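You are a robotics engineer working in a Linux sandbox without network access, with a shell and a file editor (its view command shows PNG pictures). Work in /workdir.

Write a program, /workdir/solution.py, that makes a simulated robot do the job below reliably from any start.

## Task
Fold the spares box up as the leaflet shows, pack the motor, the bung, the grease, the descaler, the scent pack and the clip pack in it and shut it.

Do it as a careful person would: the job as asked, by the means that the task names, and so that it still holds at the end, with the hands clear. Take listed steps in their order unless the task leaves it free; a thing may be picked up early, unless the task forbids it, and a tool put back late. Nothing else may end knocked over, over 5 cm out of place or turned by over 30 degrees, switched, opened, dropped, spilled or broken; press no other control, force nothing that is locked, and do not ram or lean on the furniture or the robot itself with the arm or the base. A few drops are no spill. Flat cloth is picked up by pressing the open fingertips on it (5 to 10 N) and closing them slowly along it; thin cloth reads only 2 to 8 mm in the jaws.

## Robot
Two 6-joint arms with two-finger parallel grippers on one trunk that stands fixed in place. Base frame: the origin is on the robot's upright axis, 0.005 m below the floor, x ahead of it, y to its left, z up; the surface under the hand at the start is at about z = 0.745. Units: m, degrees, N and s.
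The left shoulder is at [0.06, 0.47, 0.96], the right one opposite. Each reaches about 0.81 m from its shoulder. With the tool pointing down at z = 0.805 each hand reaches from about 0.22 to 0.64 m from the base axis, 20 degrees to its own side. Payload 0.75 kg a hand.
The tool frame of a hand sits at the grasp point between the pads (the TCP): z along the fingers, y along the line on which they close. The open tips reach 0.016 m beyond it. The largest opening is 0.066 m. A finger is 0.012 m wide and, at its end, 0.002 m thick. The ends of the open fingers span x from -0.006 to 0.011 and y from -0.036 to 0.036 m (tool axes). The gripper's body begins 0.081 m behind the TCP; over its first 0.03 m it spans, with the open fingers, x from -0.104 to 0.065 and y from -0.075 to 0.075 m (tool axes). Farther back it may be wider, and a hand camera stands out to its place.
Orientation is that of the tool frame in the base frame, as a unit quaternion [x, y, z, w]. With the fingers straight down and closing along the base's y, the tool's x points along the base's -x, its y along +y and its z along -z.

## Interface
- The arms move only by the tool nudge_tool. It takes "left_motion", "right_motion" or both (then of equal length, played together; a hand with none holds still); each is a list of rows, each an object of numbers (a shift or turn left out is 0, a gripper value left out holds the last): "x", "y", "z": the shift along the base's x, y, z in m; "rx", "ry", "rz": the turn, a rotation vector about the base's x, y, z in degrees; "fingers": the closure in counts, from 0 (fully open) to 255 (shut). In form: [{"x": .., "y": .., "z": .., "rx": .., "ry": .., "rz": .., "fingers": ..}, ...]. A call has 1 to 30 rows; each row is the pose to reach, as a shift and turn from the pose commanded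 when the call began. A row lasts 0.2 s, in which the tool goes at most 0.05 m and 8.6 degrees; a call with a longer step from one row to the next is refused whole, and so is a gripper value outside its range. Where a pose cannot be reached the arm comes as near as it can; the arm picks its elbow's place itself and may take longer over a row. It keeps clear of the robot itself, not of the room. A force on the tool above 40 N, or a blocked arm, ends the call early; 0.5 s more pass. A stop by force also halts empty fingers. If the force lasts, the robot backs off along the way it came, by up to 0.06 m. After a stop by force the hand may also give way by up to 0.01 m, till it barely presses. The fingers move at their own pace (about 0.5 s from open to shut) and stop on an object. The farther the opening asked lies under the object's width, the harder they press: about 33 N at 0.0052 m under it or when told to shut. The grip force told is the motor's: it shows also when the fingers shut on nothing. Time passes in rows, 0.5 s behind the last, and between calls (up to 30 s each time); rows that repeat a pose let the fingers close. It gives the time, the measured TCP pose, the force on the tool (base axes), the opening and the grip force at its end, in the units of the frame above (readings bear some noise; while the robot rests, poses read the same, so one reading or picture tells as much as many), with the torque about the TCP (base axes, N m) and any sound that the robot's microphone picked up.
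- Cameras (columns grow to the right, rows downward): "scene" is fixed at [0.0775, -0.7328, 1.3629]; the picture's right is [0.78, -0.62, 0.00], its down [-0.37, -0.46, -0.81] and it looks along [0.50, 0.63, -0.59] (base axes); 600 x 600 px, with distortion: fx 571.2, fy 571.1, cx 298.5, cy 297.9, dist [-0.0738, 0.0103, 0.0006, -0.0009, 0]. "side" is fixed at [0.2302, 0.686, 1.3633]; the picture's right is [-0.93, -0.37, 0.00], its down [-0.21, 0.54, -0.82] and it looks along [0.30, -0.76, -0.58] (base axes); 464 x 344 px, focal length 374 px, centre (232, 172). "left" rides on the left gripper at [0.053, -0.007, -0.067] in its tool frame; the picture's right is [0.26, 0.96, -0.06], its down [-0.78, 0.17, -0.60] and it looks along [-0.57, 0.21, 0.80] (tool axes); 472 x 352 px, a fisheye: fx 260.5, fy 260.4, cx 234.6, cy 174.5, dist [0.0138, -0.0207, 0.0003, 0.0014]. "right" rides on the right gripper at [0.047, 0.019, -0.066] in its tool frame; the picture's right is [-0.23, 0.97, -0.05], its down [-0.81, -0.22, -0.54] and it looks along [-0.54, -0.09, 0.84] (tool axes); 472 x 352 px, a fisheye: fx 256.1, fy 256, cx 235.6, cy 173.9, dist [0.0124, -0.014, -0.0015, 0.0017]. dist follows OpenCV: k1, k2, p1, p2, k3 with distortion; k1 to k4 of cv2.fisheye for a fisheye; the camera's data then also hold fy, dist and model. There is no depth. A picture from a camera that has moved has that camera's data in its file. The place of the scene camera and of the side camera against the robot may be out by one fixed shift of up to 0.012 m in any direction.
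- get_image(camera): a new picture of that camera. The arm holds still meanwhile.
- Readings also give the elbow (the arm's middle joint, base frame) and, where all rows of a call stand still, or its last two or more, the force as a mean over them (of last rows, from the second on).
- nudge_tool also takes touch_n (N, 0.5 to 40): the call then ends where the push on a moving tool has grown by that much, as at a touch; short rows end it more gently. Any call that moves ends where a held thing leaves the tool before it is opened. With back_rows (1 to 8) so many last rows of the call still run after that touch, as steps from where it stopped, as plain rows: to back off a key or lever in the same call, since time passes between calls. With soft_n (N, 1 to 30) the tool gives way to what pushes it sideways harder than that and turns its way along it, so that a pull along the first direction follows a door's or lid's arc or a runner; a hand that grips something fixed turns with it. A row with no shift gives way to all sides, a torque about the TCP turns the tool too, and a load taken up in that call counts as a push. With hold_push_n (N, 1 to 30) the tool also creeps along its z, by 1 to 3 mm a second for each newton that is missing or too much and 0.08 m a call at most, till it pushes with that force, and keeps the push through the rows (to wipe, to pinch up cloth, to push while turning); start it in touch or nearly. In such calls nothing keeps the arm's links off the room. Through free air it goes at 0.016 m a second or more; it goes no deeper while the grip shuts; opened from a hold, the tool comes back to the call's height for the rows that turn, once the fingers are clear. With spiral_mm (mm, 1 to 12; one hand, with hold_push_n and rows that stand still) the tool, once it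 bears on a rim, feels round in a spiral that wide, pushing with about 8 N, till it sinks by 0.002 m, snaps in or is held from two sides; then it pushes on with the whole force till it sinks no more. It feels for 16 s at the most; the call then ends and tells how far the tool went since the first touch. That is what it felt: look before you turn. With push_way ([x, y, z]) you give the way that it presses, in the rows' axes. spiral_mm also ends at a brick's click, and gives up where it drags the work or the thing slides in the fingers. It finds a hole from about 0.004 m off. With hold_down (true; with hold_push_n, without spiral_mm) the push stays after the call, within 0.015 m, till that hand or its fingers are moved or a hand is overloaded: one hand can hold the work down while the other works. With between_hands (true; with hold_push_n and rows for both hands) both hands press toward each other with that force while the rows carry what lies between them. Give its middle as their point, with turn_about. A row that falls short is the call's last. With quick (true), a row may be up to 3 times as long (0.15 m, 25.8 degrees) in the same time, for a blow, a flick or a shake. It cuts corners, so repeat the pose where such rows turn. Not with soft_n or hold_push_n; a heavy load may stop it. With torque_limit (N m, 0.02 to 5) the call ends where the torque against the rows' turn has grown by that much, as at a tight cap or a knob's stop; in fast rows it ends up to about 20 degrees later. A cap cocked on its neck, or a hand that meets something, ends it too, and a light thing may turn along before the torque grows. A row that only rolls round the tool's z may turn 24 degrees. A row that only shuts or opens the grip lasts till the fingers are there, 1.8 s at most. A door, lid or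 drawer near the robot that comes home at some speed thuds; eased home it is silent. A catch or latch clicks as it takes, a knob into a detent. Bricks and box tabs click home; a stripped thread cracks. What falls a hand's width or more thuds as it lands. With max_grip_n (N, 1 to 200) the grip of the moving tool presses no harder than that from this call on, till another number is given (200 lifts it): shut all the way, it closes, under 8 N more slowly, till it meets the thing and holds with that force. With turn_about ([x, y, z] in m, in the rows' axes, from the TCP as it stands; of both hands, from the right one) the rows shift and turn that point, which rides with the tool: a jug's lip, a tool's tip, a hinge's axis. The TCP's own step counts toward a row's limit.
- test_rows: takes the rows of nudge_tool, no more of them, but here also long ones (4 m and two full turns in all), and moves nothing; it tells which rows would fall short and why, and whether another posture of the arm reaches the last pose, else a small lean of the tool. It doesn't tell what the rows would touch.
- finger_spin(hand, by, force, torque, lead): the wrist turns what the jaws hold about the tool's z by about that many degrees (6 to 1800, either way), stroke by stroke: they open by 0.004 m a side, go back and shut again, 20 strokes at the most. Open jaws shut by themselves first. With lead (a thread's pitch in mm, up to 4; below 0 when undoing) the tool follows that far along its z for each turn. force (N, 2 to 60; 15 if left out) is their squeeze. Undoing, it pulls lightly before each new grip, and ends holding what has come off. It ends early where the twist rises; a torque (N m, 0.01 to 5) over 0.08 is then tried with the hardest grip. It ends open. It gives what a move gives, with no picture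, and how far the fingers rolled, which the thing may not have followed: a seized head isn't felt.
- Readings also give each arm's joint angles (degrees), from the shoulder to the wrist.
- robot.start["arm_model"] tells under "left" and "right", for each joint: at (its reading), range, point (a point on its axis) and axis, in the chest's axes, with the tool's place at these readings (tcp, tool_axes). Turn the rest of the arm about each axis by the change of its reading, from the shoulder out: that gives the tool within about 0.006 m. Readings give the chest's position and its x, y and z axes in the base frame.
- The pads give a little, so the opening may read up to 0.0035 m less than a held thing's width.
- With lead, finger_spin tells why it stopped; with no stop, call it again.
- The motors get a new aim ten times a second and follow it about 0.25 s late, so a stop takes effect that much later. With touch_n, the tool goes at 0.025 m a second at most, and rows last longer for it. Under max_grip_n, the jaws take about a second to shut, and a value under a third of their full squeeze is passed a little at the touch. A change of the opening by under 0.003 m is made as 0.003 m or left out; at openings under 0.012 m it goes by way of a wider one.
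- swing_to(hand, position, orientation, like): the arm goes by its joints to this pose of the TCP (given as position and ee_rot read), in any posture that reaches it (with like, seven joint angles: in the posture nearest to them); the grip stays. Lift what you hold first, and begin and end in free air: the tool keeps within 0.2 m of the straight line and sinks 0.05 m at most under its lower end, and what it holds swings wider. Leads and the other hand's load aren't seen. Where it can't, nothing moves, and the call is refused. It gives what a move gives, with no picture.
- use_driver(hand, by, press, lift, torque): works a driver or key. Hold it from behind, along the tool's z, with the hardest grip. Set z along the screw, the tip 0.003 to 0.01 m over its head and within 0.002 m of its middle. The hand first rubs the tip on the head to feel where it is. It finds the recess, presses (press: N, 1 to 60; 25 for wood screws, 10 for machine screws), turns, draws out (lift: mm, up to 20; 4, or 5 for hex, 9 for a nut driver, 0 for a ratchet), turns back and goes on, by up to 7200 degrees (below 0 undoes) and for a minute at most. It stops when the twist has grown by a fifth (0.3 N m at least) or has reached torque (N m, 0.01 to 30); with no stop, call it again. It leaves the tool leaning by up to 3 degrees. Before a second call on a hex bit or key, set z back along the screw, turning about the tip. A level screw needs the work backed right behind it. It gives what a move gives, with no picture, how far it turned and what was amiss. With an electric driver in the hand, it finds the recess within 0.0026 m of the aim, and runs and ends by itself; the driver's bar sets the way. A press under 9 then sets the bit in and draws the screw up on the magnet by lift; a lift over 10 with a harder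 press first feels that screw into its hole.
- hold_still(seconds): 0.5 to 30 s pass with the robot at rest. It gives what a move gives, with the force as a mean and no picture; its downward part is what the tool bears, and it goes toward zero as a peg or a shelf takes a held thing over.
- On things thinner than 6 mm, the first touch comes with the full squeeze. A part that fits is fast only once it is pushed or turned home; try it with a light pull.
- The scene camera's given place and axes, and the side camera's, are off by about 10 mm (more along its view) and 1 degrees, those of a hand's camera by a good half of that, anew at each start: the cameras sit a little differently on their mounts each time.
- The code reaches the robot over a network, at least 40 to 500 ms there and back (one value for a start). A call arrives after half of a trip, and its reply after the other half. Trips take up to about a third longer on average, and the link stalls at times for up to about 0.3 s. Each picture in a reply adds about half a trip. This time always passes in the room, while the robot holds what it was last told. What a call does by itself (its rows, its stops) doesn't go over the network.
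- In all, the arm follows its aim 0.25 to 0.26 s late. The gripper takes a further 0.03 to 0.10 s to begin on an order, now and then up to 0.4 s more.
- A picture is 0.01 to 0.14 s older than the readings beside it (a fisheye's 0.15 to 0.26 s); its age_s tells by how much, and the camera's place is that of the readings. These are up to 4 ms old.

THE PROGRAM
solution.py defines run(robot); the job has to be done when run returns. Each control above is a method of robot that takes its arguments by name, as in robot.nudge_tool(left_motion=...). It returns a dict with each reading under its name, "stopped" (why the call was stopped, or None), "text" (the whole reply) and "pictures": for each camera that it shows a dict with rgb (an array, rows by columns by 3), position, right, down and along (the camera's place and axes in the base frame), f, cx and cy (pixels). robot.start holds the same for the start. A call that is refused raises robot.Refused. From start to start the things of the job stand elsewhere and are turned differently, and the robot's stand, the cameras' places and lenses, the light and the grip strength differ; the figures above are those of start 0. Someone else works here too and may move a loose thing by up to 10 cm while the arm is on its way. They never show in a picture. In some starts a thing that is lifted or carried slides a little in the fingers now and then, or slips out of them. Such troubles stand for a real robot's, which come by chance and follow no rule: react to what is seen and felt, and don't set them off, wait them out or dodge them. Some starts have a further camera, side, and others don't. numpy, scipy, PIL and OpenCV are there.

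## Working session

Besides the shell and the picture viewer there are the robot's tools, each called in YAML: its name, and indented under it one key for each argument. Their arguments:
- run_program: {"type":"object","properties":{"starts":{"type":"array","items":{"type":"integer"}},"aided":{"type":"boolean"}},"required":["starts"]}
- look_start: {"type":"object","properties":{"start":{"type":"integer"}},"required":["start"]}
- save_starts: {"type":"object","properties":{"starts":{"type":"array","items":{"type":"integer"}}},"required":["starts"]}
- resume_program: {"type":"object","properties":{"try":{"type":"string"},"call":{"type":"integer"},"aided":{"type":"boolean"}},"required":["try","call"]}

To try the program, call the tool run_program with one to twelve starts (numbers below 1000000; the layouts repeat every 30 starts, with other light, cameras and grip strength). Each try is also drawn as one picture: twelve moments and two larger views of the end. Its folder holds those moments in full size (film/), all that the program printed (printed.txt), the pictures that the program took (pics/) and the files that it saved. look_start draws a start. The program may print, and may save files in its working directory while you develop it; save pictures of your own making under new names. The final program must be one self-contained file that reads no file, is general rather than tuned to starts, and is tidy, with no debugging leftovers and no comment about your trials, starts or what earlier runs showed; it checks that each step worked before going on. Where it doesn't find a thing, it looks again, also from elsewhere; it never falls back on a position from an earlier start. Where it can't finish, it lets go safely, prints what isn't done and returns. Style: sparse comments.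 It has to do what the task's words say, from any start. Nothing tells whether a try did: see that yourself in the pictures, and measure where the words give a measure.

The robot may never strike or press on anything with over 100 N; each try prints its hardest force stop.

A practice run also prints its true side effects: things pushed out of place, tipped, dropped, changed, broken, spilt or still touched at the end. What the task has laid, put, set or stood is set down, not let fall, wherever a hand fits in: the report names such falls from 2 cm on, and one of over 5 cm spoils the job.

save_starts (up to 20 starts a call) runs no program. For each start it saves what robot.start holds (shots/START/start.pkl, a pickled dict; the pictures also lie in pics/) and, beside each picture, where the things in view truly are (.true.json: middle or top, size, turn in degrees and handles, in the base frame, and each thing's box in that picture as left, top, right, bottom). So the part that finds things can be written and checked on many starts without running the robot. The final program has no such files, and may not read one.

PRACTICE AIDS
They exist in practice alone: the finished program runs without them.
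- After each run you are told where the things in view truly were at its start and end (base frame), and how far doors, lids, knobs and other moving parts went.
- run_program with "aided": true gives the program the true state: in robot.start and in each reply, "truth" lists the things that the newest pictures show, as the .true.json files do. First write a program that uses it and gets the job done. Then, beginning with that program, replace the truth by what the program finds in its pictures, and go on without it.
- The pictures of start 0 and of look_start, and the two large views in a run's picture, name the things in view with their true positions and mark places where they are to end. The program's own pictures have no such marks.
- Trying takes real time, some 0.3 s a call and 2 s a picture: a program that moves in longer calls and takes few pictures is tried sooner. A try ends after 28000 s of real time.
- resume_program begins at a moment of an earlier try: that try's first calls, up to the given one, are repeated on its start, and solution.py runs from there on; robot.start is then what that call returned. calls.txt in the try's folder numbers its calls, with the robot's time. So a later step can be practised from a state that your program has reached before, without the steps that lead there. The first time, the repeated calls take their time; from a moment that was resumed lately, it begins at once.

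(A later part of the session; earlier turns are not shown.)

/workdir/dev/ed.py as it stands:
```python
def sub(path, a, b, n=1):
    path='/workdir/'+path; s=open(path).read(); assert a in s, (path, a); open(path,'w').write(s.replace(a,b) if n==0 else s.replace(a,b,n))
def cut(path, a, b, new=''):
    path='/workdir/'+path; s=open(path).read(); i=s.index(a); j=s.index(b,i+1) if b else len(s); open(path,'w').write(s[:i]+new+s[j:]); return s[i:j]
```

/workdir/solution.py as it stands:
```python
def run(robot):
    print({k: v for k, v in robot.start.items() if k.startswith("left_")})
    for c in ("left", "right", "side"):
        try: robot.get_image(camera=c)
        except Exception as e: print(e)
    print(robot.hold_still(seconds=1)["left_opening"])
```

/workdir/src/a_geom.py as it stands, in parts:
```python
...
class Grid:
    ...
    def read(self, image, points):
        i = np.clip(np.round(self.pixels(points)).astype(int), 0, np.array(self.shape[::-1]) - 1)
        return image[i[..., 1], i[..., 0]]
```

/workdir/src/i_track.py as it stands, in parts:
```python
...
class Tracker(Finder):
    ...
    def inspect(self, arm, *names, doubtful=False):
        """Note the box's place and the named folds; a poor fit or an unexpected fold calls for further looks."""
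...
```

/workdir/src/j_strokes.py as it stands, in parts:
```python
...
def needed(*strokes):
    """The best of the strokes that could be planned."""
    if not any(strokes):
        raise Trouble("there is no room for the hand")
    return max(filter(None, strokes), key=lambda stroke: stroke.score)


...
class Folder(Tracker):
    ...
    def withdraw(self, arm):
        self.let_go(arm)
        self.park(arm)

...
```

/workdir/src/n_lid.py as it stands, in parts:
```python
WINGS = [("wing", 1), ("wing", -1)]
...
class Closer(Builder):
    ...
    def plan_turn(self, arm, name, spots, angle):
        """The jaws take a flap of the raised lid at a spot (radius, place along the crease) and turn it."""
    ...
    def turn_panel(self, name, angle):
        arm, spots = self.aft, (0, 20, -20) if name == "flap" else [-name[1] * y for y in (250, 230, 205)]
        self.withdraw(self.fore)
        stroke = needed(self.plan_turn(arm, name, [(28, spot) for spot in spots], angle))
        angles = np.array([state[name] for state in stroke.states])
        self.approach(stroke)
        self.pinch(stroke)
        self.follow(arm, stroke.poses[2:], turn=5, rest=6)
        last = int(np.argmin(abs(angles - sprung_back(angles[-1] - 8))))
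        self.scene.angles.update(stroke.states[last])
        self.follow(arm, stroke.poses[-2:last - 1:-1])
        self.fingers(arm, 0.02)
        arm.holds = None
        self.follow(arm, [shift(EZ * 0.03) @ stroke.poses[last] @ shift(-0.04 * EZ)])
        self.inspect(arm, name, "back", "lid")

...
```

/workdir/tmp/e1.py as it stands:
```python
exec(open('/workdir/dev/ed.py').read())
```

```bash
cd /workdir && python3 - <<'P'
exec(open('/workdir/dev/ed.py').read())
sub('src/n_lid.py','''        self.withdraw(self.fore)
        stroke = needed(self.plan_turn(''','''        self.withdraw(self.fore)
        if all(self.scene.angles[wing] < 20 for wing in WINGS):
            self.inspect(arm, "back", "lid")
        stroke = needed(self.plan_turn(''')
P
cat dev/trace.py dev/x.py; sed -n 1,60p dev/harness.py; export OMP_NUM_THREADS=1; grep -n "class Fake" dev/*.py; dev/build.sh dev/trace.py dev/x.py; python3 dev/dry.py 3 7
```

```text
NAMES = {'front wall': 'front', 'wall top': 'rim', 'inner wall': 'inner', 'back wall': 'back', 'lid': 'lid', 'lid flap': 'flap'}
for _w, _s in (('left', -1), ('right', 1)):
    NAMES.update({_w + ' side': ('side', _s), _w + ' front ear': ('front ear', _s), _w + ' back ear': ('back ear', _s), _w + ' lid wing': ('wing', _s)})
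def brief(n): return n if isinstance(n, str) else {'side': 'S', 'front ear': 'FE', 'back ear': 'BE', 'wing': 'W'}[n[0]] + '+-'[n[1] < 0]
LOUD = []; NOTES = []; SHOWN = {}; STOP = []
_look = Rig.look
def _recorded_look(job, arm):
    seen = {}
    if job.robot.truth and {'inspect'} & {f.name for f in _tb.extract_stack()}:
        for c in {'scene', 'side'} & set(job.cameras):
            job.robot.get_image(camera=c); seen.update(job.robot.fresh)
    p = _look(job, arm)
    job.robot.fresh = {**seen, **job.robot.fresh}
    n = job.robot.base + job.robot.n
    _register()
    _pk.dump(dict(picture=p, truth=job.robot.fresh, all=dict(job.robot.truth), scene=job.scene, arms=job.arms, G=getattr(job, 'G', None),
                  stack=[f.name for f in _tb.extract_stack()][-7:-1], names=getattr(job, 'inspecting', None)), open('look_%04d.pkl' % n, 'wb'))
    return p
Rig.look = _recorded_look
_inspect = Tracker.inspect
def _traced_inspect(job, arm, *names, **k):
    job.inspecting = names; return _inspect(job, arm, *names, **k)
Tracker.inspect = _traced_inspect
_begin = Folder.begin
def _traced_begin(job, s, exact=False):
    NOTES.append('%s%.1f' % (s.arm.hand[0].upper(), s.score)); _begin(job, s, exact)
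Folder.begin = _traced_begin
def true_pose(job):
    b = job.robot.truth['spares box']; return flat(*b['centre'], b['yaw'])
class Halt(Exception): pass
_attempt = Job.attempt
def _traced_act(job, action, *args):
    n = job.robot.base + job.robot.n
    checkpoint(job, n, True)
    if action.__name__ in STOP or _time.time() > DEADLINE[0]: print('halt at', n); raise Halt
    NOTES.clear()
    tag = '#%d %s %s' % (n, action.__name__, ' '.join('%.0f' % a if isinstance(a, (int, float)) else brief(getattr(a, 'name', getattr(a, 'hand', a))) for a in args))
    try:
        return _attempt(job, action, *args)
    finally:
        tr = job.robot.truth; out = []
        if tr and not hasattr(job, 'G') and job.place is not None: job.G = job.scene.box @ inv(true_pose(job))
        for k, name in NAMES.items():
            a, t = job.scene.angles[name], tr[k]['now'] if k in tr else job.scene.angles[name]
            if max(abs(a - SHOWN.get(name, (0, 0))[0]), abs(t - SHOWN.get(name, (0, 0))[1])) > 2.5:
                SHOWN[name] = a, t; out.append('%s=%.0f' % (brief(name), a) + ('(%.0f)' % t if abs(a - t) > 1.5 else ''))
        if job.scene.box is not None:
            B = job.scene.box; out.insert(0, '[%.0f %.0f %.0f]' % (*B[:2, 3] / MM, heading(B)))
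            if hasattr(job, 'G') and 'spares box' in tr:
                D = inv(job.G @ true_pose(job)) @ B
                if np.linalg.norm(D[:2, 3]) > 2 * MM or abs(heading(D)) > 1.3: out.insert(1, 'ERR[%.0f %.0f %.0f]' % (*D[:2, 3] / MM, heading(D)))
        _print(tag, *NOTES, *out, file=open('trace.txt', 'a'))
        if LOUD: print(tag, *NOTES, *out)
Job.attempt = _traced_act
_print = print
def print(*a, **k):
    if a and str(a[0]).startswith('While'): NOTES.append('!! ' + a[0].split(': ', 1)[1][:75] + ' !!')
    _print(*[x[:110] if isinstance(x, str) and x.startswith('While') else x for x in a], **k)
_read_box = read_box
def read_box(sights, *a):
    r = _read_box(sights, *a)
    if r[2] < 0.88: NOTES.append('f%.2f' % r[2])
    return r
DEADLINE = [1e18]
def go(robot, ck=None, stop=(), minutes=45, prepare=lambda job: None):
    LOUD[:] = [1] * bool(ck); STOP[:] = stop; DEADLINE[0] = _time.time() + minutes * 60
    if isinstance(ck, list):
        ck = min(ck, key=lambda c: sum(abs(a.q - joints_of(robot.start, h)).sum() for h, a in restore(Job, robot, c).arms.items()))
    job = restore(Job, robot, ck) if ck else Job(robot)
    job.cameras = getattr(job, 'cameras', list(robot.start['pictures']) if not ck else ['scene'])
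    prepare(job)
    try:
        print('DONE' if job.work() else 'NOT DONE'); Job.attempt = _attempt; job.stand_back()
    except Halt: pass
    finally: print('end call', robot.base + robot.n, 'sim', job.reply['time_s'])
    return job
WATCH = []
_send = Rig.send
def _watched_send(job, aims, openings=None, **o):
    _send(job, aims, openings, **o)
    st = [f.name for f in _tb.extract_stack()]
    if WATCH and any(w in st for w in WATCH) and 'travel' not in st and 'settle' not in st:
        job.robot.get_image(camera='scene'); out = []
        for k, name in NAMES.items():
            if k in job.robot.fresh and abs(job.robot.fresh[k]['now'] - SEEN.get(name, 0)) > 1:
                SEEN[name] = job.robot.fresh[k]['now']; out.append('%s=%.0f' % (brief(name), SEEN[name]))
        arm = next(iter(aims)); D = inv(job.scene.box) @ job.G @ true_pose(job)
        print('   ', job.robot.base + job.robot.n, arm.hand[0], st[-2], 'o%.0f g%.0f' % (arm.opening / MM, job.reply[arm.hand + '_gripper_force']), '[%.0f %.0f %.0f]' % (*D[:2, 3] / MM, heading(D)), *out)
SEEN = {}
Rig.send = _watched_send
_check_packed = Finder.check_packed
def _traced_packed(job, arm, thing):
    planned = thing.pose; r = _check_packed(job, arm, thing); B = inv(job.scene.box)
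    a, b = (B @ planned)[:2, 3] / MM, (B @ thing.pose)[:2, 3] / MM
    NOTES.append('(%.0f %.0f)' % tuple(a) + ('%+.0f%+.0f' % tuple(b - a) if r else ' !! unseen !!') + ' lee%.0f' % (leeway(thing, B @ thing.pose) / MM))
    tr = job.robot.truth
    if thing.name in tr and 'spares box' in tr: NOTES.append('true%+.0f%+.0f' % tuple(apply(inv(true_pose(job)), np.array(tr[thing.name]['centre']))[:2] / MM - a))
    return r
Finder.check_packed = _traced_packed
def experiment(robot):
    go(robot, minutes=80)
import pickle as _pk, time as _time, traceback as _tb


class Logged:
    def __init__(self, robot):
        self._r = robot; self.start = robot.start; self.Refused = robot.Refused
        self.log = [('start', {}, self._strip(robot.start))]; self.truth = {}; self.n = 0
        self._note(robot.start)

    def _strip(self, r):
        r = dict(r); r['pictures'] = {c: {k: v for k, v in p.items() if k != 'rgb'} for c, p in r.get('pictures', {}).items()}
        return r

    def _note(self, r):
        if r.get('pictures'):
            self.fresh = {t['name'].replace('spares box ', ''): t for t in r.get('truth') or []}
            self.truth.update(self.fresh)

    def __getattr__(self, name):
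        f = getattr(self._r, name)
        def g(**kw):
            self.n += 1
            try:
                r = f(**kw)
            except self.Refused as e:
                self.log.append((name, kw, {'refused': str(e)})); print('REFUSED', self.n, name, e); raise
            self.log.append((name, kw, self._strip(r))); self._note(r)
            return r
        return g


def run(robot):
    r = Logged(robot); t = _time.time()
    np.set_printoptions(precision=1, suppress=True, linewidth=200)
    try:
        experiment(r)
    except Exception:
        print(''.join(l for l in _tb.format_exc().splitlines(True)[7:] if '^^' not in l and '~~' not in l))
    finally:
        _pk.dump(r.log, open('log.pkl', 'wb'))
        print('real time', round(_time.time() - t))


import sys as _sys, types as _types


def _register():
    m = _sys.modules.setdefault('devstate', _types.ModuleType('devstate'))
    for k, v in list(globals().items()):
        if isinstance(v, type) and v.__module__ in (__name__, 'devstate'):
            v.__module__ = 'devstate'; setattr(m, k, v)


def checkpoint(job, name, quiet=False):
    _register()
    robot = job.robot
    _pk.dump(({k: v for k, v in job.__dict__.items() if k not in ('robot', 'reply')}, robot.base + robot.n), open(f'ck_{name}.pkl', 'wb'))
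    if not quiet: print('CHECKPOINT', name, 'call', robot.base + robot.n)


dev/cal.py:6:    class Fake: start=globals()['start'](s)
dev/dry.py:44:    class Fake: start=start(i)
dev/off.py:4:class Fake: start=start(21); n=0
== 3 x400/400 miss 3: packclippack L-3.4; | 15 s cpu, 1268 s sim
== 7 x400/400 miss 7: | 16 s cpu, 1328 s sim
```

run_program:
  starts: [125,126,128,129,130,131,132,134]

```text
start 125: the program ran to its end; ended at 1994 s after 646 calls; force stops 0; side effects: none; picture: runs/093_start125/film.png
truly, at the start (base frame, m): spares box middle [0.441, -0.019, 0.737], turned 23.0 degrees; motor middle [0.377, 0.462, 0.75], turned -144.0 degrees; spares box inside top [0.44, -0.018, 0.739], turned 23.0 degrees; bung middle [0.411, -0.296, 0.747], turned -5.0 degrees; grease middle [0.634, 0.261, 0.746], turned -15.0 degrees; descaler middle [0.536, -0.295, 0.746], turned 62.0 degrees; scent pack middle [0.36, 0.365, 0.748], turned 23.0 degrees; clip pack middle [0.518, -0.425, 0.744], turned -135.0 degrees; spares box lid middle [0.358, 0.173, 0.737], turned to 0.0 degrees (shut 90.0, open 0.0); spares box lid flap middle [0.319, 0.262, 0.737], turned to 0.0 degrees (shut 90.0, open 0.0); spares box right lid wing middle [0.455, 0.218, 0.737], turned to 0.0 degrees (shut 90.0, open 0.0); spares box back wall middle [0.398, 0.079, 0.737], turned to -0.0 degrees (shut 90.0, open 0.0); spares box left lid wing middle [0.259, 0.134, 0.737], turned to 0.0 degrees (shut 90.0, open 0.0); spares box right back ear middle [0.506, 0.125, 0.737], turned to 0.0 degrees (shut 90.0, open 0.0); spares box left back ear middle [0.291, 0.033, 0.737], turned to 0.0 degrees (shut 90.0, open 0.0); spares box left front ear middle [0.376, -0.164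, 0.737], turned to -0.0 degrees (shut 90.0, open 0.0)
truly, at the end (base frame, m): spares box middle [0.403, 0.01, 0.737], turned 3.0 degrees; motor middle [0.4, 0.056, 0.753], turned 68.0 degrees; spares box inside top [0.403, 0.011, 0.739], turned 3.0 degrees; bung middle [0.454, 0.038, 0.75], turned -123.0 degrees; grease middle [0.35, 0.035, 0.749], turned -178.0 degrees; descaler middle [0.406, -0.012, 0.749], turned 95.0 degrees; scent pack middle [0.46, -0.014, 0.751], turned -87.0 degrees; clip pack middle [0.355, -0.018, 0.747], turned -88.0 degrees; spares box wall top middle [0.407, -0.069, 0.789], turned to 81.1 degrees (shut 90.0, open 0.0); spares box back wall middle [0.398, 0.092, 0.763], turned to 87.6 degrees (shut 90.0, open 0.0); spares box left back ear middle [0.335, 0.084, 0.763], turned to 90.9 degrees (shut 90.0, open 0.0); spares box left front ear middle [0.345, -0.072, 0.763], turned to 89.6 degrees (shut 90.0, open 0.0); spares box front wall middle [0.407, -0.072, 0.763], turned to 89.5 degrees (shut 90.0, open 0.0); spares box right back ear middle [0.461, 0.091, 0.763], turned to 91.2 degrees (shut 90.0, open 0.0); spares box lid flap middle [0.407, -0.061, 0.771], turned to 88.6 degrees (shut 90.0, open 0.0); spares box inner wall middle [0.407, -0.065, 0.764], turned to 98.0 degrees (shut 90.0, open 0.0)
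truly, parts that move: spares box lid turns from 90 (shut) to 0 (open) degrees: 0 at the start, -1 to 91 on the way, 90.9 at the end; spares box lid flap turns from 90 (shut) to 0 (open) degrees: 0 at the start, 0 to 134.4 on the way, 88.6 at the end; spares box right lid wing turns from 90 (shut) to 0 (open) degrees: 0 at the start, -0.1 to 162.4 on the way, 93.2 at the end; spares box back wall turns from 90 (shut) to 0 (open) degrees: -0 at the start, -0.6 to 90.6 on the way, 87.6 at the end; spares box left lid wing turns from 90 (shut) to 0 (open) degrees: 0 at the start, 0 to 154.5 on the way, 88.1 at the end; spares box right back ear turns from 90 (shut) to 0 (open) degrees: 0 at the start, -17 to 165.9 on the way, 91.2 at the end; spares box left back ear turns from 90 (shut) to 0 (open) degrees: 0 at the start, -24.9 to 164 on the way, 90.9 at the end; spares box left front ear turns from 90 (shut) to 0 (open) degrees: -0 at the start, -25 to 153.9 on the way, 89.6 at the end
DONE
end call 646 sim 1993.6
real time 2339

start 126: the program ran to its end; ended at 2013 s after 736 calls; force stops 1, the hardest at 40 N; side effects: none; picture: runs/093_start126/film.png
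truly, at the start (base frame, m): spares box middle [0.436, -0.074, 0.741], turned -16.0 degrees; motor middle [0.591, 0.278, 0.754], turned -99.0 degrees; spares box inside top [0.437, -0.073, 0.742], turned -16.0 degrees; bung middle [0.345, 0.268, 0.75], turned -150.0 degrees; grease middle [0.329, -0.358, 0.751], turned 41.0 degrees; descaler middle [0.372, 0.404, 0.751], turned -113.0 degrees; scent pack middle [0.627, -0.24, 0.752], turned 36.0 degrees; clip pack middle [0.424, -0.437, 0.748], turned -45.0 degrees; spares box left front ear middle [0.295, -0.146, 0.741], turned to -0.0 degrees (shut 90.0, open 0.0); spares box left back ear middle [0.352, 0.06, 0.741], turned to 0.0 degrees (shut 90.0, open 0.0); spares box front wall middle [0.407, -0.178, 0.741], turned to -0.0 degrees (shut 90.0, open 0.0); spares box wall top middle [0.4, -0.205, 0.741], turned to -0.0 degrees (shut 90.0, open 0.0); spares box inner wall middle [0.392, -0.233, 0.741], turned to -0.0 degrees (shut 90.0, open 0.0); spares box left lid wing middle [0.391, 0.159, 0.741], turned to 0.0 degrees (shut 90.0, open 0.0); spares box left side middle [0.323, -0.043, 0.741], turned to 0.0 degrees (shut 90.0, open 0.0); spares box back wall middle [0.465, 0.029, 0.741], turned to -0.0 degrees (shut 90.0, open 0.0)
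truly, at the end (base frame, m): spares box middle [0.401, 0.012, 0.741], turned 1.0 degrees; motor middle [0.404, 0.059, 0.757], turned 122.0 degrees; spares box inside top [0.401, 0.014, 0.742], turned 1.0 degrees; bung middle [0.457, 0.042, 0.753], turned 43.0 degrees; grease middle [0.35, 0.042, 0.754], turned -3.0 degrees; descaler middle [0.404, -0.002, 0.754], turned 90.0 degrees; scent pack middle [0.457, -0.011, 0.755], turned 91.0 degrees; clip pack middle [0.353, -0.008, 0.751], turned -88.0 degrees; spares box back wall middle [0.4, 0.095, 0.766], turned to 87.4 degrees (shut 90.0, open 0.0); spares box left back ear middle [0.337, 0.09, 0.767], turned to 89.8 degrees (shut 90.0, open 0.0); spares box wall top middle [0.402, -0.066, 0.792], turned to 89.2 degrees (shut 90.0, open 0.0); spares box right back ear middle [0.463, 0.092, 0.767], turned to 89.8 degrees (shut 90.0, open 0.0); spares box left front ear middle [0.34, -0.067, 0.767], turned to 89.6 degrees (shut 90.0, open 0.0); spares box front wall middle [0.402, -0.07, 0.766], turned to 89.4 degrees (shut 90.0, open 0.0); spares box lid flap middle [0.402, -0.058, 0.774], turned to 88.3 degrees (shut 90.0, open 0.0); spares box inner wall middle [0.402, -0.062, 0.767], turned to 90.0 degrees (shut 90.0, open 0.0)
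truly, parts that move: spares box left front ear turns from 90 (shut) to 0 (open) degrees: -0 at the start, -26.1 to 154.9 on the way, 89.6 at the end; spares box left back ear turns from 90 (shut) to 0 (open) degrees: 0 at the start, -25.8 to 164.4 on the way, 89.8 at the end; spares box front wall turns from 90 (shut) to 0 (open) degrees: -0 at the start, -2.4 to 90.6 on the way, 89.4 at the end; spares box wall top turns from 90 (shut) to 0 (open) degrees: -0 at the start, -0 to 97.7 on the way, 89.2 at the end; spares box inner wall turns from 90 (shut) to 0 (open) degrees: -0 at the start, -0 to 110 on the way, 90 at the end; spares box left lid wing turns from 90 (shut) to 0 (open) degrees: 0 at the start, -0.3 to 158.6 on the way, 89.8 at the end; spares box left side turns from 90 (shut) to 0 (open) degrees: 0 at the start, 0 to 145.6 on the way, 89.4 at the end; spares box back wall turns from 90 (shut) to 0 (open) degrees: -0 at the start, -0.8 to 90.6 on the way, 87.4 at the end
While creasing the sides: stopped in row 4 (right hand): the force on the tool passed its limit at 40 N (the r
DONE
end call 736 sim 2012.8
real time 2456

start 128: the program ran to its end; ended at 1765 s after 666 calls; force stops 0; side effects: none; picture: runs/093_start128/film.png
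truly, at the start (base frame, m): spares box middle [0.452, -0.018, 0.749], turned -17.0 degrees; motor middle [0.302, -0.352, 0.764], turned -159.0 degrees; spares box inside top [0.452, -0.016, 0.751], turned -17.0 degrees; bung middle [0.329, 0.436, 0.759], turned -87.0 degrees; grease middle [0.3, -0.278, 0.759], turned 116.0 degrees; descaler middle [0.45, 0.458, 0.758], turned 178.0 degrees; scent pack middle [0.403, -0.283, 0.762], turned -82.0 degrees; clip pack middle [0.476, 0.348, 0.757], turned 161.0 degrees; spares box wall top middle [0.412, -0.148, 0.749], turned to -0.0 degrees (shut 90.0, open 0.0); spares box front wall middle [0.421, -0.12, 0.749], turned to -0.0 degrees (shut 90.0, open 0.0); spares box inner wall middle [0.404, -0.175, 0.749], turned to -0.0 degrees (shut 90.0, open 0.0); spares box left front ear middle [0.309, -0.086, 0.749], turned to -0.0 degrees (shut 90.0, open 0.0); spares box right front ear middle [0.533, -0.155, 0.749], turned to -0.0 degrees (shut 90.0, open 0.0); spares box left side middle [0.34, 0.016, 0.749], turned to 0.0 degrees (shut 90.0, open 0.0); spares box right side middle [0.564, -0.052, 0.749], turned to 0.0 degrees (shut 90.0, open 0.0); spares box left lid wing middle [0.412, 0.217, 0.749], turned to 0.0 degrees (shut 90.0, open 0.0)
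truly, at the end (base frame, m): spares box middle [0.406, 0.008, 0.749], turned 1.0 degrees; motor middle [0.408, 0.055, 0.767], turned 114.0 degrees; spares box inside top [0.406, 0.01, 0.751], turned 1.0 degrees; bung middle [0.46, 0.04, 0.762], turned 95.0 degrees; grease middle [0.351, 0.031, 0.762], turned 56.0 degrees; descaler middle [0.41, -0.009, 0.761], turned -90.0 degrees; scent pack middle [0.461, -0.017, 0.765], turned 91.0 degrees; clip pack middle [0.361, -0.023, 0.76], turned -89.0 degrees; spares box back wall middle [0.404, 0.091, 0.775], turned to 87.4 degrees (shut 90.0, open 0.0); spares box left back ear middle [0.341, 0.085, 0.775], turned to 89.7 degrees (shut 90.0, open 0.0); spares box wall top middle [0.408, -0.071, 0.801], turned to 87.3 degrees (shut 90.0, open 0.0); spares box front wall middle [0.408, -0.074, 0.775], turned to 89.4 degrees (shut 90.0, open 0.0); spares box right back ear middle [0.468, 0.088, 0.775], turned to 89.7 degrees (shut 90.0, open 0.0); spares box lid flap middle [0.408, -0.062, 0.783], turned to 88.2 degrees (shut 90.0, open 0.0); spares box right front ear middle [0.471, -0.069, 0.775], turned to 89.6 degrees (shut 90.0, open 0.0); spares box lid middle [0.406, 0.015, 0.802], turned to 91.3 degrees (shut 90.0, open 0.0)
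truly, parts that move: spares box wall top turns from 90 (shut) to 0 (open) degrees: -0 at the start, -0 to 97.6 on the way, 87.3 at the end; spares box front wall turns from 90 (shut) to 0 (open) degrees: -0 at the start, -2.5 to 90.6 on the way, 89.4 at the end; spares box inner wall turns from 90 (shut) to 0 (open) degrees: -0 at the start, -0 to 108.5 on the way, 91.9 at the end; spares box left front ear turns from 90 (shut) to 0 (open) degrees: -0 at the start, -27.3 to 155.1 on the way, 89.6 at the end; spares box right front ear turns from 90 (shut) to 0 (open) degrees: -0 at the start, -5.4 to 153.5 on the way, 89.6 at the end; spares box left side turns from 90 (shut) to 0 (open) degrees: 0 at the start, 0 to 146.2 on the way, 89.4 at the end; spares box right side turns from 90 (shut) to 0 (open) degrees: 0 at the start, 0 to 137.3 on the way, 89 at the end; spares box left lid wing turns from 90 (shut) to 0 (open) degrees: 0 at the start, 0 to 155.8 on the way, 88.6 at the end
DONE
end call 666 sim 1764.5
real time 2186

start 129: the program ran to its end; ended at 1975 s after 783 calls; force stops 0; side effects: none; picture: runs/093_start129/film.png
truly, at the start (base frame, m): spares box middle [0.418, 0.032, 0.743], turned 30.0 degrees; motor middle [0.4, -0.255, 0.756], turned -109.0 degrees; spares box inside top [0.417, 0.033, 0.744], turned 30.0 degrees; bung middle [0.418, 0.423, 0.752], turned -152.0 degrees; grease middle [0.54, 0.238, 0.752], turned -14.0 degrees; descaler middle [0.611, 0.451, 0.753], turned -144.0 degrees; scent pack middle [0.362, -0.318, 0.754], turned -29.0 degrees; clip pack middle [0.643, -0.133, 0.749], turned 63.0 degrees; spares box left front ear middle [0.37, -0.12, 0.743], turned to -0.0 degrees (shut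 90.0, open 0.0); spares box left side middle [0.316, -0.027, 0.743], turned to 0.0 degrees (shut 90.0, open 0.0); spares box front wall middle [0.472, -0.062, 0.743], turned to -0.0 degrees (shut 90.0, open 0.0); spares box wall top middle [0.486, -0.087, 0.743], turned to -0.0 degrees (shut 90.0, open 0.0); spares box inner wall middle [0.5, -0.111, 0.743], turned to -0.0 degrees (shut 90.0, open 0.0); spares box left back ear middle [0.263, 0.066, 0.743], turned to 0.0 degrees (shut 90.0, open 0.0); spares box lid middle [0.314, 0.213, 0.743], turned to -0.0 degrees (shut 90.0, open 0.0); spares box right lid wing middle [0.405, 0.269, 0.743], turned to 0.0 degrees (shut 90.0, open 0.0)
truly, at the end (base frame, m): spares box middle [0.407, 0.005, 0.743], turned 2.0 degrees; motor middle [0.409, 0.05, 0.759], turned 87.0 degrees; spares box inside top [0.407, 0.006, 0.744], turned 2.0 degrees; bung middle [0.459, 0.041, 0.755], turned -15.0 degrees; grease middle [0.357, 0.034, 0.755], turned 149.0 degrees; descaler middle [0.404, -0.014, 0.756], turned 90.0 degrees; scent pack middle [0.463, -0.023, 0.757], turned -88.0 degrees; clip pack middle [0.405, -0.017, 0.776], turned -87.0 degrees; spares box wall top middle [0.41, -0.074, 0.794], turned to 86.7 degrees (shut 90.0, open 0.0); spares box back wall middle [0.405, 0.087, 0.768], turned to 87.6 degrees (shut 90.0, open 0.0); spares box left back ear middle [0.342, 0.081, 0.768], turned to 90.0 degrees (shut 90.0, open 0.0); spares box left front ear middle [0.348, -0.076, 0.768], turned to 89.6 degrees (shut 90.0, open 0.0); spares box front wall middle [0.41, -0.077, 0.768], turned to 89.4 degrees (shut 90.0, open 0.0); spares box inner wall middle [0.41, -0.07, 0.769], turned to 92.5 degrees (shut 90.0,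 open 0.0); spares box right back ear middle [0.468, 0.085, 0.768], turned to 90.0 degrees (shut 90.0, open 0.0); spares box lid flap middle [0.41, -0.065, 0.773], turned to 87.4 degrees (shut 90.0, open 0.0)
truly, parts that move: spares box left front ear turns from 90 (shut) to 0 (open) degrees: -0 at the start, -27.9 to 153.8 on the way, 89.6 at the end; spares box left side turns from 90 (shut) to 0 (open) degrees: 0 at the start, 0 to 146.9 on the way, 89.6 at the end; spares box front wall turns from 90 (shut) to 0 (open) degrees: -0 at the start, -2.6 to 90.6 on the way, 89.4 at the end; spares box wall top turns from 90 (shut) to 0 (open) degrees: -0 at the start, -0 to 97.6 on the way, 86.7 at the end; spares box inner wall turns from 90 (shut) to 0 (open) degrees: -0 at the start, -0 to 110.6 on the way, 92.5 at the end; spares box left back ear turns from 90 (shut) to 0 (open) degrees: 0 at the start, -27.9 to 164.7 on the way, 90 at the end; spares box lid turns from 90 (shut) to 0 (open) degrees: -0 at the start, -1.9 to 92.4 on the way, 92.3 at the end; spares box right lid wing turns from 90 (shut) to 0 (open) degrees: 0 at the start, 0 to 162.6 on the way, 92.4 at the end
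While making room: the grease is not where it was
DONE
end call 783 sim 1975.0
real time 2464

start 130: the program ran to its end; ended at 1926 s after 661 calls; force stops 0; side effects: none; picture: runs/093_start130/film.png
truly, at the start (base frame, m): spares box middle [0.438, 0.023, 0.749], turned 5.0 degrees; motor middle [0.434, 0.399, 0.761], turned 7.0 degrees; spares box inside top [0.438, 0.025, 0.75], turned 5.0 degrees; bung middle [0.593, 0.334, 0.758], turned -61.0 degrees; grease middle [0.73, -0.281, 0.759], turned -81.0 degrees; descaler middle [0.444, -0.445, 0.758], turned 59.0 degrees; scent pack middle [0.425, 0.501, 0.759], turned 87.0 degrees; clip pack middle [0.371, -0.322, 0.756], turned -46.0 degrees; spares box left front ear middle [0.33, -0.094, 0.749], turned to -0.0 degrees (shut 90.0, open 0.0); spares box back wall middle [0.428, 0.13, 0.749], turned to -0.0 degrees (shut 90.0, open 0.0); spares box lid middle [0.42, 0.232, 0.749], turned to 0.0 degrees (shut 90.0, open 0.0); spares box left back ear middle [0.312, 0.12, 0.749], turned to 0.0 degrees (shut 90.0, open 0.0); spares box left lid wing middle [0.313, 0.226, 0.749], turned to 0.0 degrees (shut 90.0, open 0.0); spares box front wall middle [0.447, -0.083, 0.749], turned to -0.0 degrees (shut 90.0, open 0.0); spares box wall top middle [0.45, -0.112, 0.749], turned to -0.0 degrees (shut 90.0, open 0.0); spares box left side middle [0.321, 0.013, 0.749], turned to 0.0 degrees (shut 90.0, open 0.0)
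truly, at the end (base frame, m): spares box middle [0.403, 0.01, 0.749], turned 2.0 degrees; motor middle [0.404, 0.057, 0.764], turned 19.0 degrees; bung middle [0.455, 0.042, 0.761], turned -74.0 degrees; descaler middle [0.407, -0.011, 0.761], turned -85.0 degrees; scent pack middle [0.452, -0.011, 0.762], turned 92.0 degrees; clip pack middle [0.355, -0.023, 0.759], turned -88.0 degrees; spares box back wall middle [0.401, 0.093, 0.774], turned to 87.6 degrees (shut 90.0, open 0.0); spares box wall top middle [0.406, -0.068, 0.8], turned to 86.1 degrees (shut 90.0, open 0.0); spares box left back ear middle [0.338, 0.086, 0.775], turned to 89.6 degrees (shut 90.0, open 0.0); spares box left front ear middle [0.343, -0.07, 0.775], turned to 89.6 degrees (shut 90.0, open 0.0); spares box front wall middle [0.406, -0.072, 0.774], turned to 89.4 degrees (shut 90.0, open 0.0); spares box right back ear middle [0.464, 0.09, 0.775], turned to 89.5 degrees (shut 90.0, open 0.0); spares box inner wall middle [0.406, -0.065, 0.775], turned to 93.1 degrees (shut 90.0, open 0.0); spares box lid flap middle [0.406, -0.06, 0.777], turned to 86.6 degrees (shut 90.0, open 0.0); spares box right front ear middle [0.468, -0.066, 0.775], turned to 89.6 degrees (shut 90.0, open 0.0); spares box lid middle [0.403, 0.017, 0.799], turned to 93.1 degrees (shut 90.0, open 0.0)
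truly, parts that move: spares box left front ear turns from 90 (shut) to 0 (open) degrees: -0 at the start, -27.9 to 154.2 on the way, 89.6 at the end; spares box back wall turns from 90 (shut) to 0 (open) degrees: -0 at the start, -0.1 to 90.6 on the way, 87.6 at the end; spares box lid turns from 90 (shut) to 0 (open) degrees: 0 at the start, -0.8 to 93.1 on the way, 93.1 at the end; spares box left back ear turns from 90 (shut) to 0 (open) degrees: 0 at the start, -27.9 to 164.8 on the way, 89.6 at the end; spares box left lid wing turns from 90 (shut) to 0 (open) degrees: 0 at the start, 0 to 162.6 on the way, 91.8 at the end; spares box front wall turns from 90 (shut) to 0 (open) degrees: -0 at the start, -2.7 to 90.6 on the way, 89.4 at the end; spares box wall top turns from 90 (shut) to 0 (open) degrees: -0 at the start, -0 to 97.4 on the way, 86.1 at the end; spares box left side turns from 90 (shut) to 0 (open) degrees: 0 at the start, 0 to 146.7 on the way, 89.4 at the end
DONE
end call 661 sim 1925.4
real time 2275

start 131: the program ran to its end; ended at 1881 s after 729 calls; force stops 0; side effects: none; picture: runs/093_start131/film.png
truly, at the start (base frame, m): spares box middle [0.45, 0.072, 0.732], turned -29.0 degrees; motor middle [0.271, -0.252, 0.745], turned 78.0 degrees; spares box inside top [0.451, 0.073, 0.733], turned -29.0 degrees; bung middle [0.67, 0.401, 0.741], turned -159.0 degrees; grease middle [0.531, -0.258, 0.742], turned 2.0 degrees; descaler middle [0.526, 0.452, 0.742], turned -75.0 degrees; scent pack middle [0.31, -0.363, 0.743], turned 109.0 degrees; clip pack middle [0.4, 0.356, 0.74], turned -57.0 degrees; spares box left back ear middle [0.399, 0.222, 0.732], turned to 0.0 degrees (shut 90.0, open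 0.0); spares box left side middle [0.348, 0.128, 0.732], turned to 0.0 degrees (shut 90.0, open 0.0); spares box left lid wing middle [0.46, 0.309, 0.732], turned to 0.0 degrees (shut 90.0, open 0.0); spares box back wall middle [0.502, 0.166, 0.732], turned to -0.0 degrees (shut 90.0, open 0.0); spares box lid middle [0.551, 0.255, 0.732], turned to 0.0 degrees (shut 90.0, open 0.0); spares box left front ear middle [0.296, 0.034, 0.732], turned to -0.0 degrees (shut 90.0, open 0.0); spares box inner wall middle [0.371, -0.073, 0.732], turned to -0.0 degrees (shut 90.0, open 0.0); spares box wall top middle [0.385, -0.048, 0.732], turned to -0.0 degrees (shut 90.0, open 0.0)
truly, at the end (base frame, m): spares box middle [0.41, 0.002, 0.732], turned 2.0 degrees; motor middle [0.411, 0.048, 0.748], turned -5.0 degrees; spares box inside top [0.41, 0.004, 0.733], turned 2.0 degrees; bung middle [0.462, 0.033, 0.744], turned -173.0 degrees; grease middle [0.356, 0.025, 0.745], turned 141.0 degrees; descaler middle [0.414, -0.011, 0.745], turned -89.0 degrees; scent pack middle [0.465, -0.024, 0.746], turned -88.0 degrees; clip pack middle [0.363, -0.025, 0.743], turned 92.0 degrees; spares box wall top middle [0.412, -0.077, 0.783], turned to 87.7 degrees (shut 90.0, open 0.0); spares box back wall middle [0.407, 0.084, 0.758], turned to 89.3 degrees (shut 90.0, open 0.0); spares box left front ear middle [0.35, -0.078, 0.758], turned to 89.6 degrees (shut 90.0, open 0.0); spares box left back ear middle [0.344, 0.078, 0.758], turned to 89.6 degrees (shut 90.0, open 0.0); spares box front wall middle [0.412, -0.08, 0.758], turned to 89.4 degrees (shut 90.0, open 0.0); spares box inner wall middle [0.412, -0.073, 0.758], turned to 91.5 degrees (shut 90.0, open 0.0);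 spares box lid flap middle [0.412, -0.069, 0.756], turned to 87.1 degrees (shut 90.0, open 0.0); spares box right back ear middle [0.471, 0.082, 0.758], turned to 89.6 degrees (shut 90.0, open 0.0)
truly, parts that move: spares box left back ear turns from 90 (shut) to 0 (open) degrees: 0 at the start, -27.6 to 164.3 on the way, 89.6 at the end; spares box left side turns from 90 (shut) to 0 (open) degrees: 0 at the start, 0 to 146.4 on the way, 89.5 at the end; spares box left lid wing turns from 90 (shut) to 0 (open) degrees: 0 at the start, 0 to 163.7 on the way, 95.1 at the end; spares box back wall turns from 90 (shut) to 0 (open) degrees: -0 at the start, -0 to 90.5 on the way, 89.3 at the end; spares box lid turns from 90 (shut) to 0 (open) degrees: 0 at the start, -1.5 to 92.9 on the way, 92.9 at the end; spares box left front ear turns from 90 (shut) to 0 (open) degrees: -0 at the start, -27.7 to 154.1 on the way, 89.6 at the end; spares box inner wall turns from 90 (shut) to 0 (open) degrees: -0 at the start, -0 to 108.1 on the way, 91.5 at the end; spares box wall top turns from 90 (shut) to 0 (open) degrees: -0 at the start, -0 to 94.5 on the way, 87.7 at the end
DONE
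end call 729 sim 1881.2
real time 2336

start 132: the program ran to its end; ended at 1977 s after 735 calls; force stops 0; side effects: none; picture: runs/093_start132/film.png
truly, at the start (base frame, m): spares box middle [0.384, 0.04, 0.751], turned 50.0 degrees; motor middle [0.53, -0.308, 0.763], turned 166.0 degrees; spares box inside top [0.382, 0.042, 0.752], turned 50.0 degrees; bung middle [0.263, 0.486, 0.76], turned -56.0 degrees; grease middle [0.303, 0.359, 0.76], turned -151.0 degrees; descaler middle [0.521, -0.195, 0.76], turned 168.0 degrees; scent pack middle [0.325, 0.484, 0.761], turned -68.0 degrees; clip pack middle [0.409, -0.255, 0.758], turned 7.0 degrees; spares box left side middle [0.308, -0.05, 0.751], turned to 0.0 degrees (shut 90.0, open 0.0); spares box left back ear middle [0.227, 0.019, 0.751], turned to 0.0 degrees (shut 90.0, open 0.0); spares box left front ear middle [0.391, -0.118, 0.751], turned to -0.0 degrees (shut 90.0, open 0.0); spares box back wall middle [0.301, 0.109, 0.751], turned to -0.0 degrees (shut 90.0, open 0.0); spares box right lid wing middle [0.289, 0.258, 0.751], turned to 0.0 degrees (shut 90.0, open 0.0); spares box right back ear middle [0.376, 0.199, 0.751], turned to 0.0 degrees (shut 90.0, open 0.0); spares box front wall middle [0.466, -0.028, 0.751], turned to -0.0 degrees (shut 90.0, open 0.0); spares box left lid wing middle [0.152, 0.095, 0.751], turned to 0.0 degrees (shut 90.0, open 0.0)
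truly, at the end (base frame, m): spares box middle [0.405, 0.005, 0.751], turned 2.0 degrees; motor middle [0.406, 0.051, 0.766], turned -41.0 degrees; spares box inside top [0.405, 0.007, 0.752], turned 2.0 degrees; bung middle [0.46, 0.039, 0.763], turned 82.0 degrees; grease middle [0.352, 0.036, 0.763], turned 175.0 degrees; descaler middle [0.408, -0.015, 0.763], turned -88.0 degrees; scent pack middle [0.454, -0.014, 0.764], turned 91.0 degrees; clip pack middle [0.355, -0.023, 0.761], turned -88.0 degrees; spares box wall top middle [0.408, -0.073, 0.802], turned to 86.1 degrees (shut 90.0, open 0.0); spares box back wall middle [0.402, 0.088, 0.776], turned to 87.5 degrees (shut 90.0, open 0.0); spares box left back ear middle [0.339, 0.081, 0.776], turned to 90.1 degrees (shut 90.0, open 0.0); spares box left front ear middle [0.345, -0.076, 0.776], turned to 89.6 degrees (shut 90.0, open 0.0); spares box front wall middle [0.408, -0.077, 0.776], turned to 89.4 degrees (shut 90.0, open 0.0); spares box inner wall middle [0.407, -0.069, 0.777], turned to 93.0 degrees (shut 90.0, open 0.0); spares box lid flap middle [0.407, -0.065, 0.782], turned to 87.6 degrees (shut 90.0, open 0.0); spares box right back ear middle [0.465, 0.086, 0.776], turned to 90.0 degrees (shut 90.0, open 0.0)
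truly, parts that move: spares box left side turns from 90 (shut) to 0 (open) degrees: 0 at the start, 0 to 145.3 on the way, 89.5 at the end; spares box left back ear turns from 90 (shut) to 0 (open) degrees: 0 at the start, -24.7 to 164.1 on the way, 90.1 at the end; spares box left front ear turns from 90 (shut) to 0 (open) degrees: -0 at the start, -24.9 to 154.1 on the way, 89.6 at the end; spares box back wall turns from 90 (shut) to 0 (open) degrees: -0 at the start, -0.1 to 90.5 on the way, 87.5 at the end; spares box right lid wing turns from 90 (shut) to 0 (open) degrees: 0 at the start, 0 to 161.8 on the way, 92.1 at the end; spares box right back ear turns from 90 (shut) to 0 (open) degrees: 0 at the start, -16.3 to 164.3 on the way, 90 at the end; spares box front wall turns from 90 (shut) to 0 (open) degrees: -0 at the start, -2.5 to 90.6 on the way, 89.4 at the end; spares box left lid wing turns from 90 (shut) to 0 (open) degrees: 0 at the start, 0 to 159.7 on the way, 90.9 at the end
DONE
end call 735 sim 1977.1
real time 2371

start 134: the program ran to its end; ended at 1955 s after 660 calls; force stops 0; side effects: none; picture: runs/093_start134/film.png
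truly, at the start (base frame, m): spares box middle [0.401, -0.017, 0.736], turned -6.0 degrees; motor middle [0.439, -0.236, 0.75], turned -29.0 degrees; spares box inside top [0.401, -0.015, 0.737], turned -6.0 degrees; bung middle [0.459, 0.408, 0.745], turned -113.0 degrees; grease middle [0.351, -0.279, 0.745], turned 91.0 degrees; descaler middle [0.306, 0.408, 0.745], turned 24.0 degrees; scent pack middle [0.583, -0.282, 0.747], turned 133.0 degrees; clip pack middle [0.627, 0.394, 0.743], turned -153.0 degrees; spares box lid middle [0.422, 0.192, 0.736], turned to 0.0 degrees (shut 90.0, open 0.0); spares box left lid wing middle [0.316, 0.206, 0.736], turned to 0.0 degrees (shut 90.0, open 0.0); spares box back wall middle [0.412, 0.09, 0.736], turned to -0.0 degrees (shut 90.0, open 0.0); spares box left back ear middle [0.295, 0.101, 0.736], turned to 0.0 degrees (shut 90.0, open 0.0); spares box lid flap middle [0.432, 0.289, 0.736], turned to 0.0 degrees (shut 90.0, open 0.0); spares box right lid wing middle [0.528, 0.184, 0.736], turned to 0.0 degrees (shut 90.0, open 0.0); spares box right back ear middle [0.528, 0.078, 0.736], turned to 0.0 degrees (shut 90.0, open 0.0); spares box left side middle [0.284, -0.005, 0.736], turned to 0.0 degrees (shut 90.0, open 0.0)
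truly, at the end (base frame, m): spares box middle [0.404, 0.004, 0.736], turned 2.0 degrees; motor middle [0.406, 0.051, 0.753], turned -109.0 degrees; spares box inside top [0.404, 0.006, 0.737], turned 2.0 degrees; bung middle [0.46, 0.035, 0.748], turned 42.0 degrees; grease middle [0.353, 0.027, 0.748], turned -162.0 degrees; descaler middle [0.407, -0.016, 0.748], turned 87.0 degrees; scent pack middle [0.454, -0.019, 0.75], turned -89.0 degrees; clip pack middle [0.356, -0.024, 0.746], turned 90.0 degrees; spares box wall top middle [0.406, -0.074, 0.787], turned to 89.5 degrees (shut 90.0, open 0.0); spares box back wall middle [0.402, 0.087, 0.762], turned to 87.6 degrees (shut 90.0, open 0.0); spares box left back ear middle [0.339, 0.08, 0.762], turned to 90.7 degrees (shut 90.0, open 0.0); spares box left front ear middle [0.344, -0.076, 0.762], turned to 89.6 degrees (shut 90.0, open 0.0); spares box front wall middle [0.406, -0.078, 0.762], turned to 89.4 degrees (shut 90.0, open 0.0); spares box lid flap middle [0.406, -0.066, 0.769], turned to 88.2 degrees (shut 90.0, open 0.0); spares box inner wall middle [0.406, -0.071, 0.762], turned to 89.7 degrees (shut 90.0, open 0.0); spares box right back ear middle [0.465, 0.084, 0.762], turned to 90.8 degrees (shut 90.0, open 0.0)
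truly, parts that move: spares box lid turns from 90 (shut) to 0 (open) degrees: 0 at the start, -1.7 to 91.4 on the way, 91.3 at the end; spares box left lid wing turns from 90 (shut) to 0 (open) degrees: 0 at the start, 0 to 158.8 on the way, 91 at the end; spares box back wall turns from 90 (shut) to 0 (open) degrees: -0 at the start, -0 to 90.6 on the way, 87.6 at the end; spares box left back ear turns from 90 (shut) to 0 (open) degrees: 0 at the start, -27.8 to 164.4 on the way, 90.7 at the end; spares box lid flap turns from 90 (shut) to 0 (open) degrees: 0 at the start, 0 to 134 on the way, 88.2 at the end; spares box right lid wing turns from 90 (shut) to 0 (open) degrees: 0 at the start, 0 to 161.4 on the way, 92.1 at the end; spares box right back ear turns from 90 (shut) to 0 (open) degrees: 0 at the start, -6.7 to 165.2 on the way, 90.8 at the end; spares box left side turns from 90 (shut) to 0 (open) degrees: 0 at the start, 0 to 146.6 on the way, 89.5 at the end
DONE
end call 660 sim 1954.3
real time 2399
```

```bash
cd /workdir && ls && ls src dev && cat dev/build.sh && ls -d runs/* 2>/dev/null | tail -5
```

```text
__pycache__
dev
pics
runs
shots
solution.py
src
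src_old1
src_old2
src_old3
src_old4
src_old5
src_old6
src_old7
src_old8
src_old9
start0
tmp
dev:
aid.py
build.sh
cal.py
cal2.py
cast.py
close.py
cp.py
dry.py
ed.py
fail.py
film.py
fin.py
fit.py
fit0.py
forces.py
harness.py
lagan.py
lead.py
lf.py
lg.py
lid.py
mont.py
off.py
old
pk.py
pk2.py
reach.py
rect.py
roll.py
shorts.py
sm.py
st.py
sv.py
sv2.py
tdata.py
th.py
tips.py
told.py
tools.py
top.py
top2.py
top3.py
tr.py
trace.py
trs.py
tv.py
util.py
vw.py
why.py
x.py
x2.py
x3.py
x4.py

src:
a_geom.py
b_kin.py
c_box.py
d_arms.py
e_blank.py
f_plan.py
g_survey.py
h_things.py
i_track.py
j_strokes.py
k_pack.py
l_shift.py
m_walls.py
n_lid.py
z_job.py
#!/bin/bash
cd /workdir
for f in src/[a-z]_*.py; do cat $f; printf '\n\n'; done > solution.py
if [ -n "$1" ]; then cat dev/harness.py "$@" >> solution.py; else python3 - <<'P'
s=open('/workdir/solution.py').read().rstrip()+'\n'; open('/workdir/solution.py','w').write(s)
P
fi
python3 -m py_compile solution.py
runs/093_start129
runs/093_start130
runs/093_start131
runs/093_start132
runs/093_start134
```

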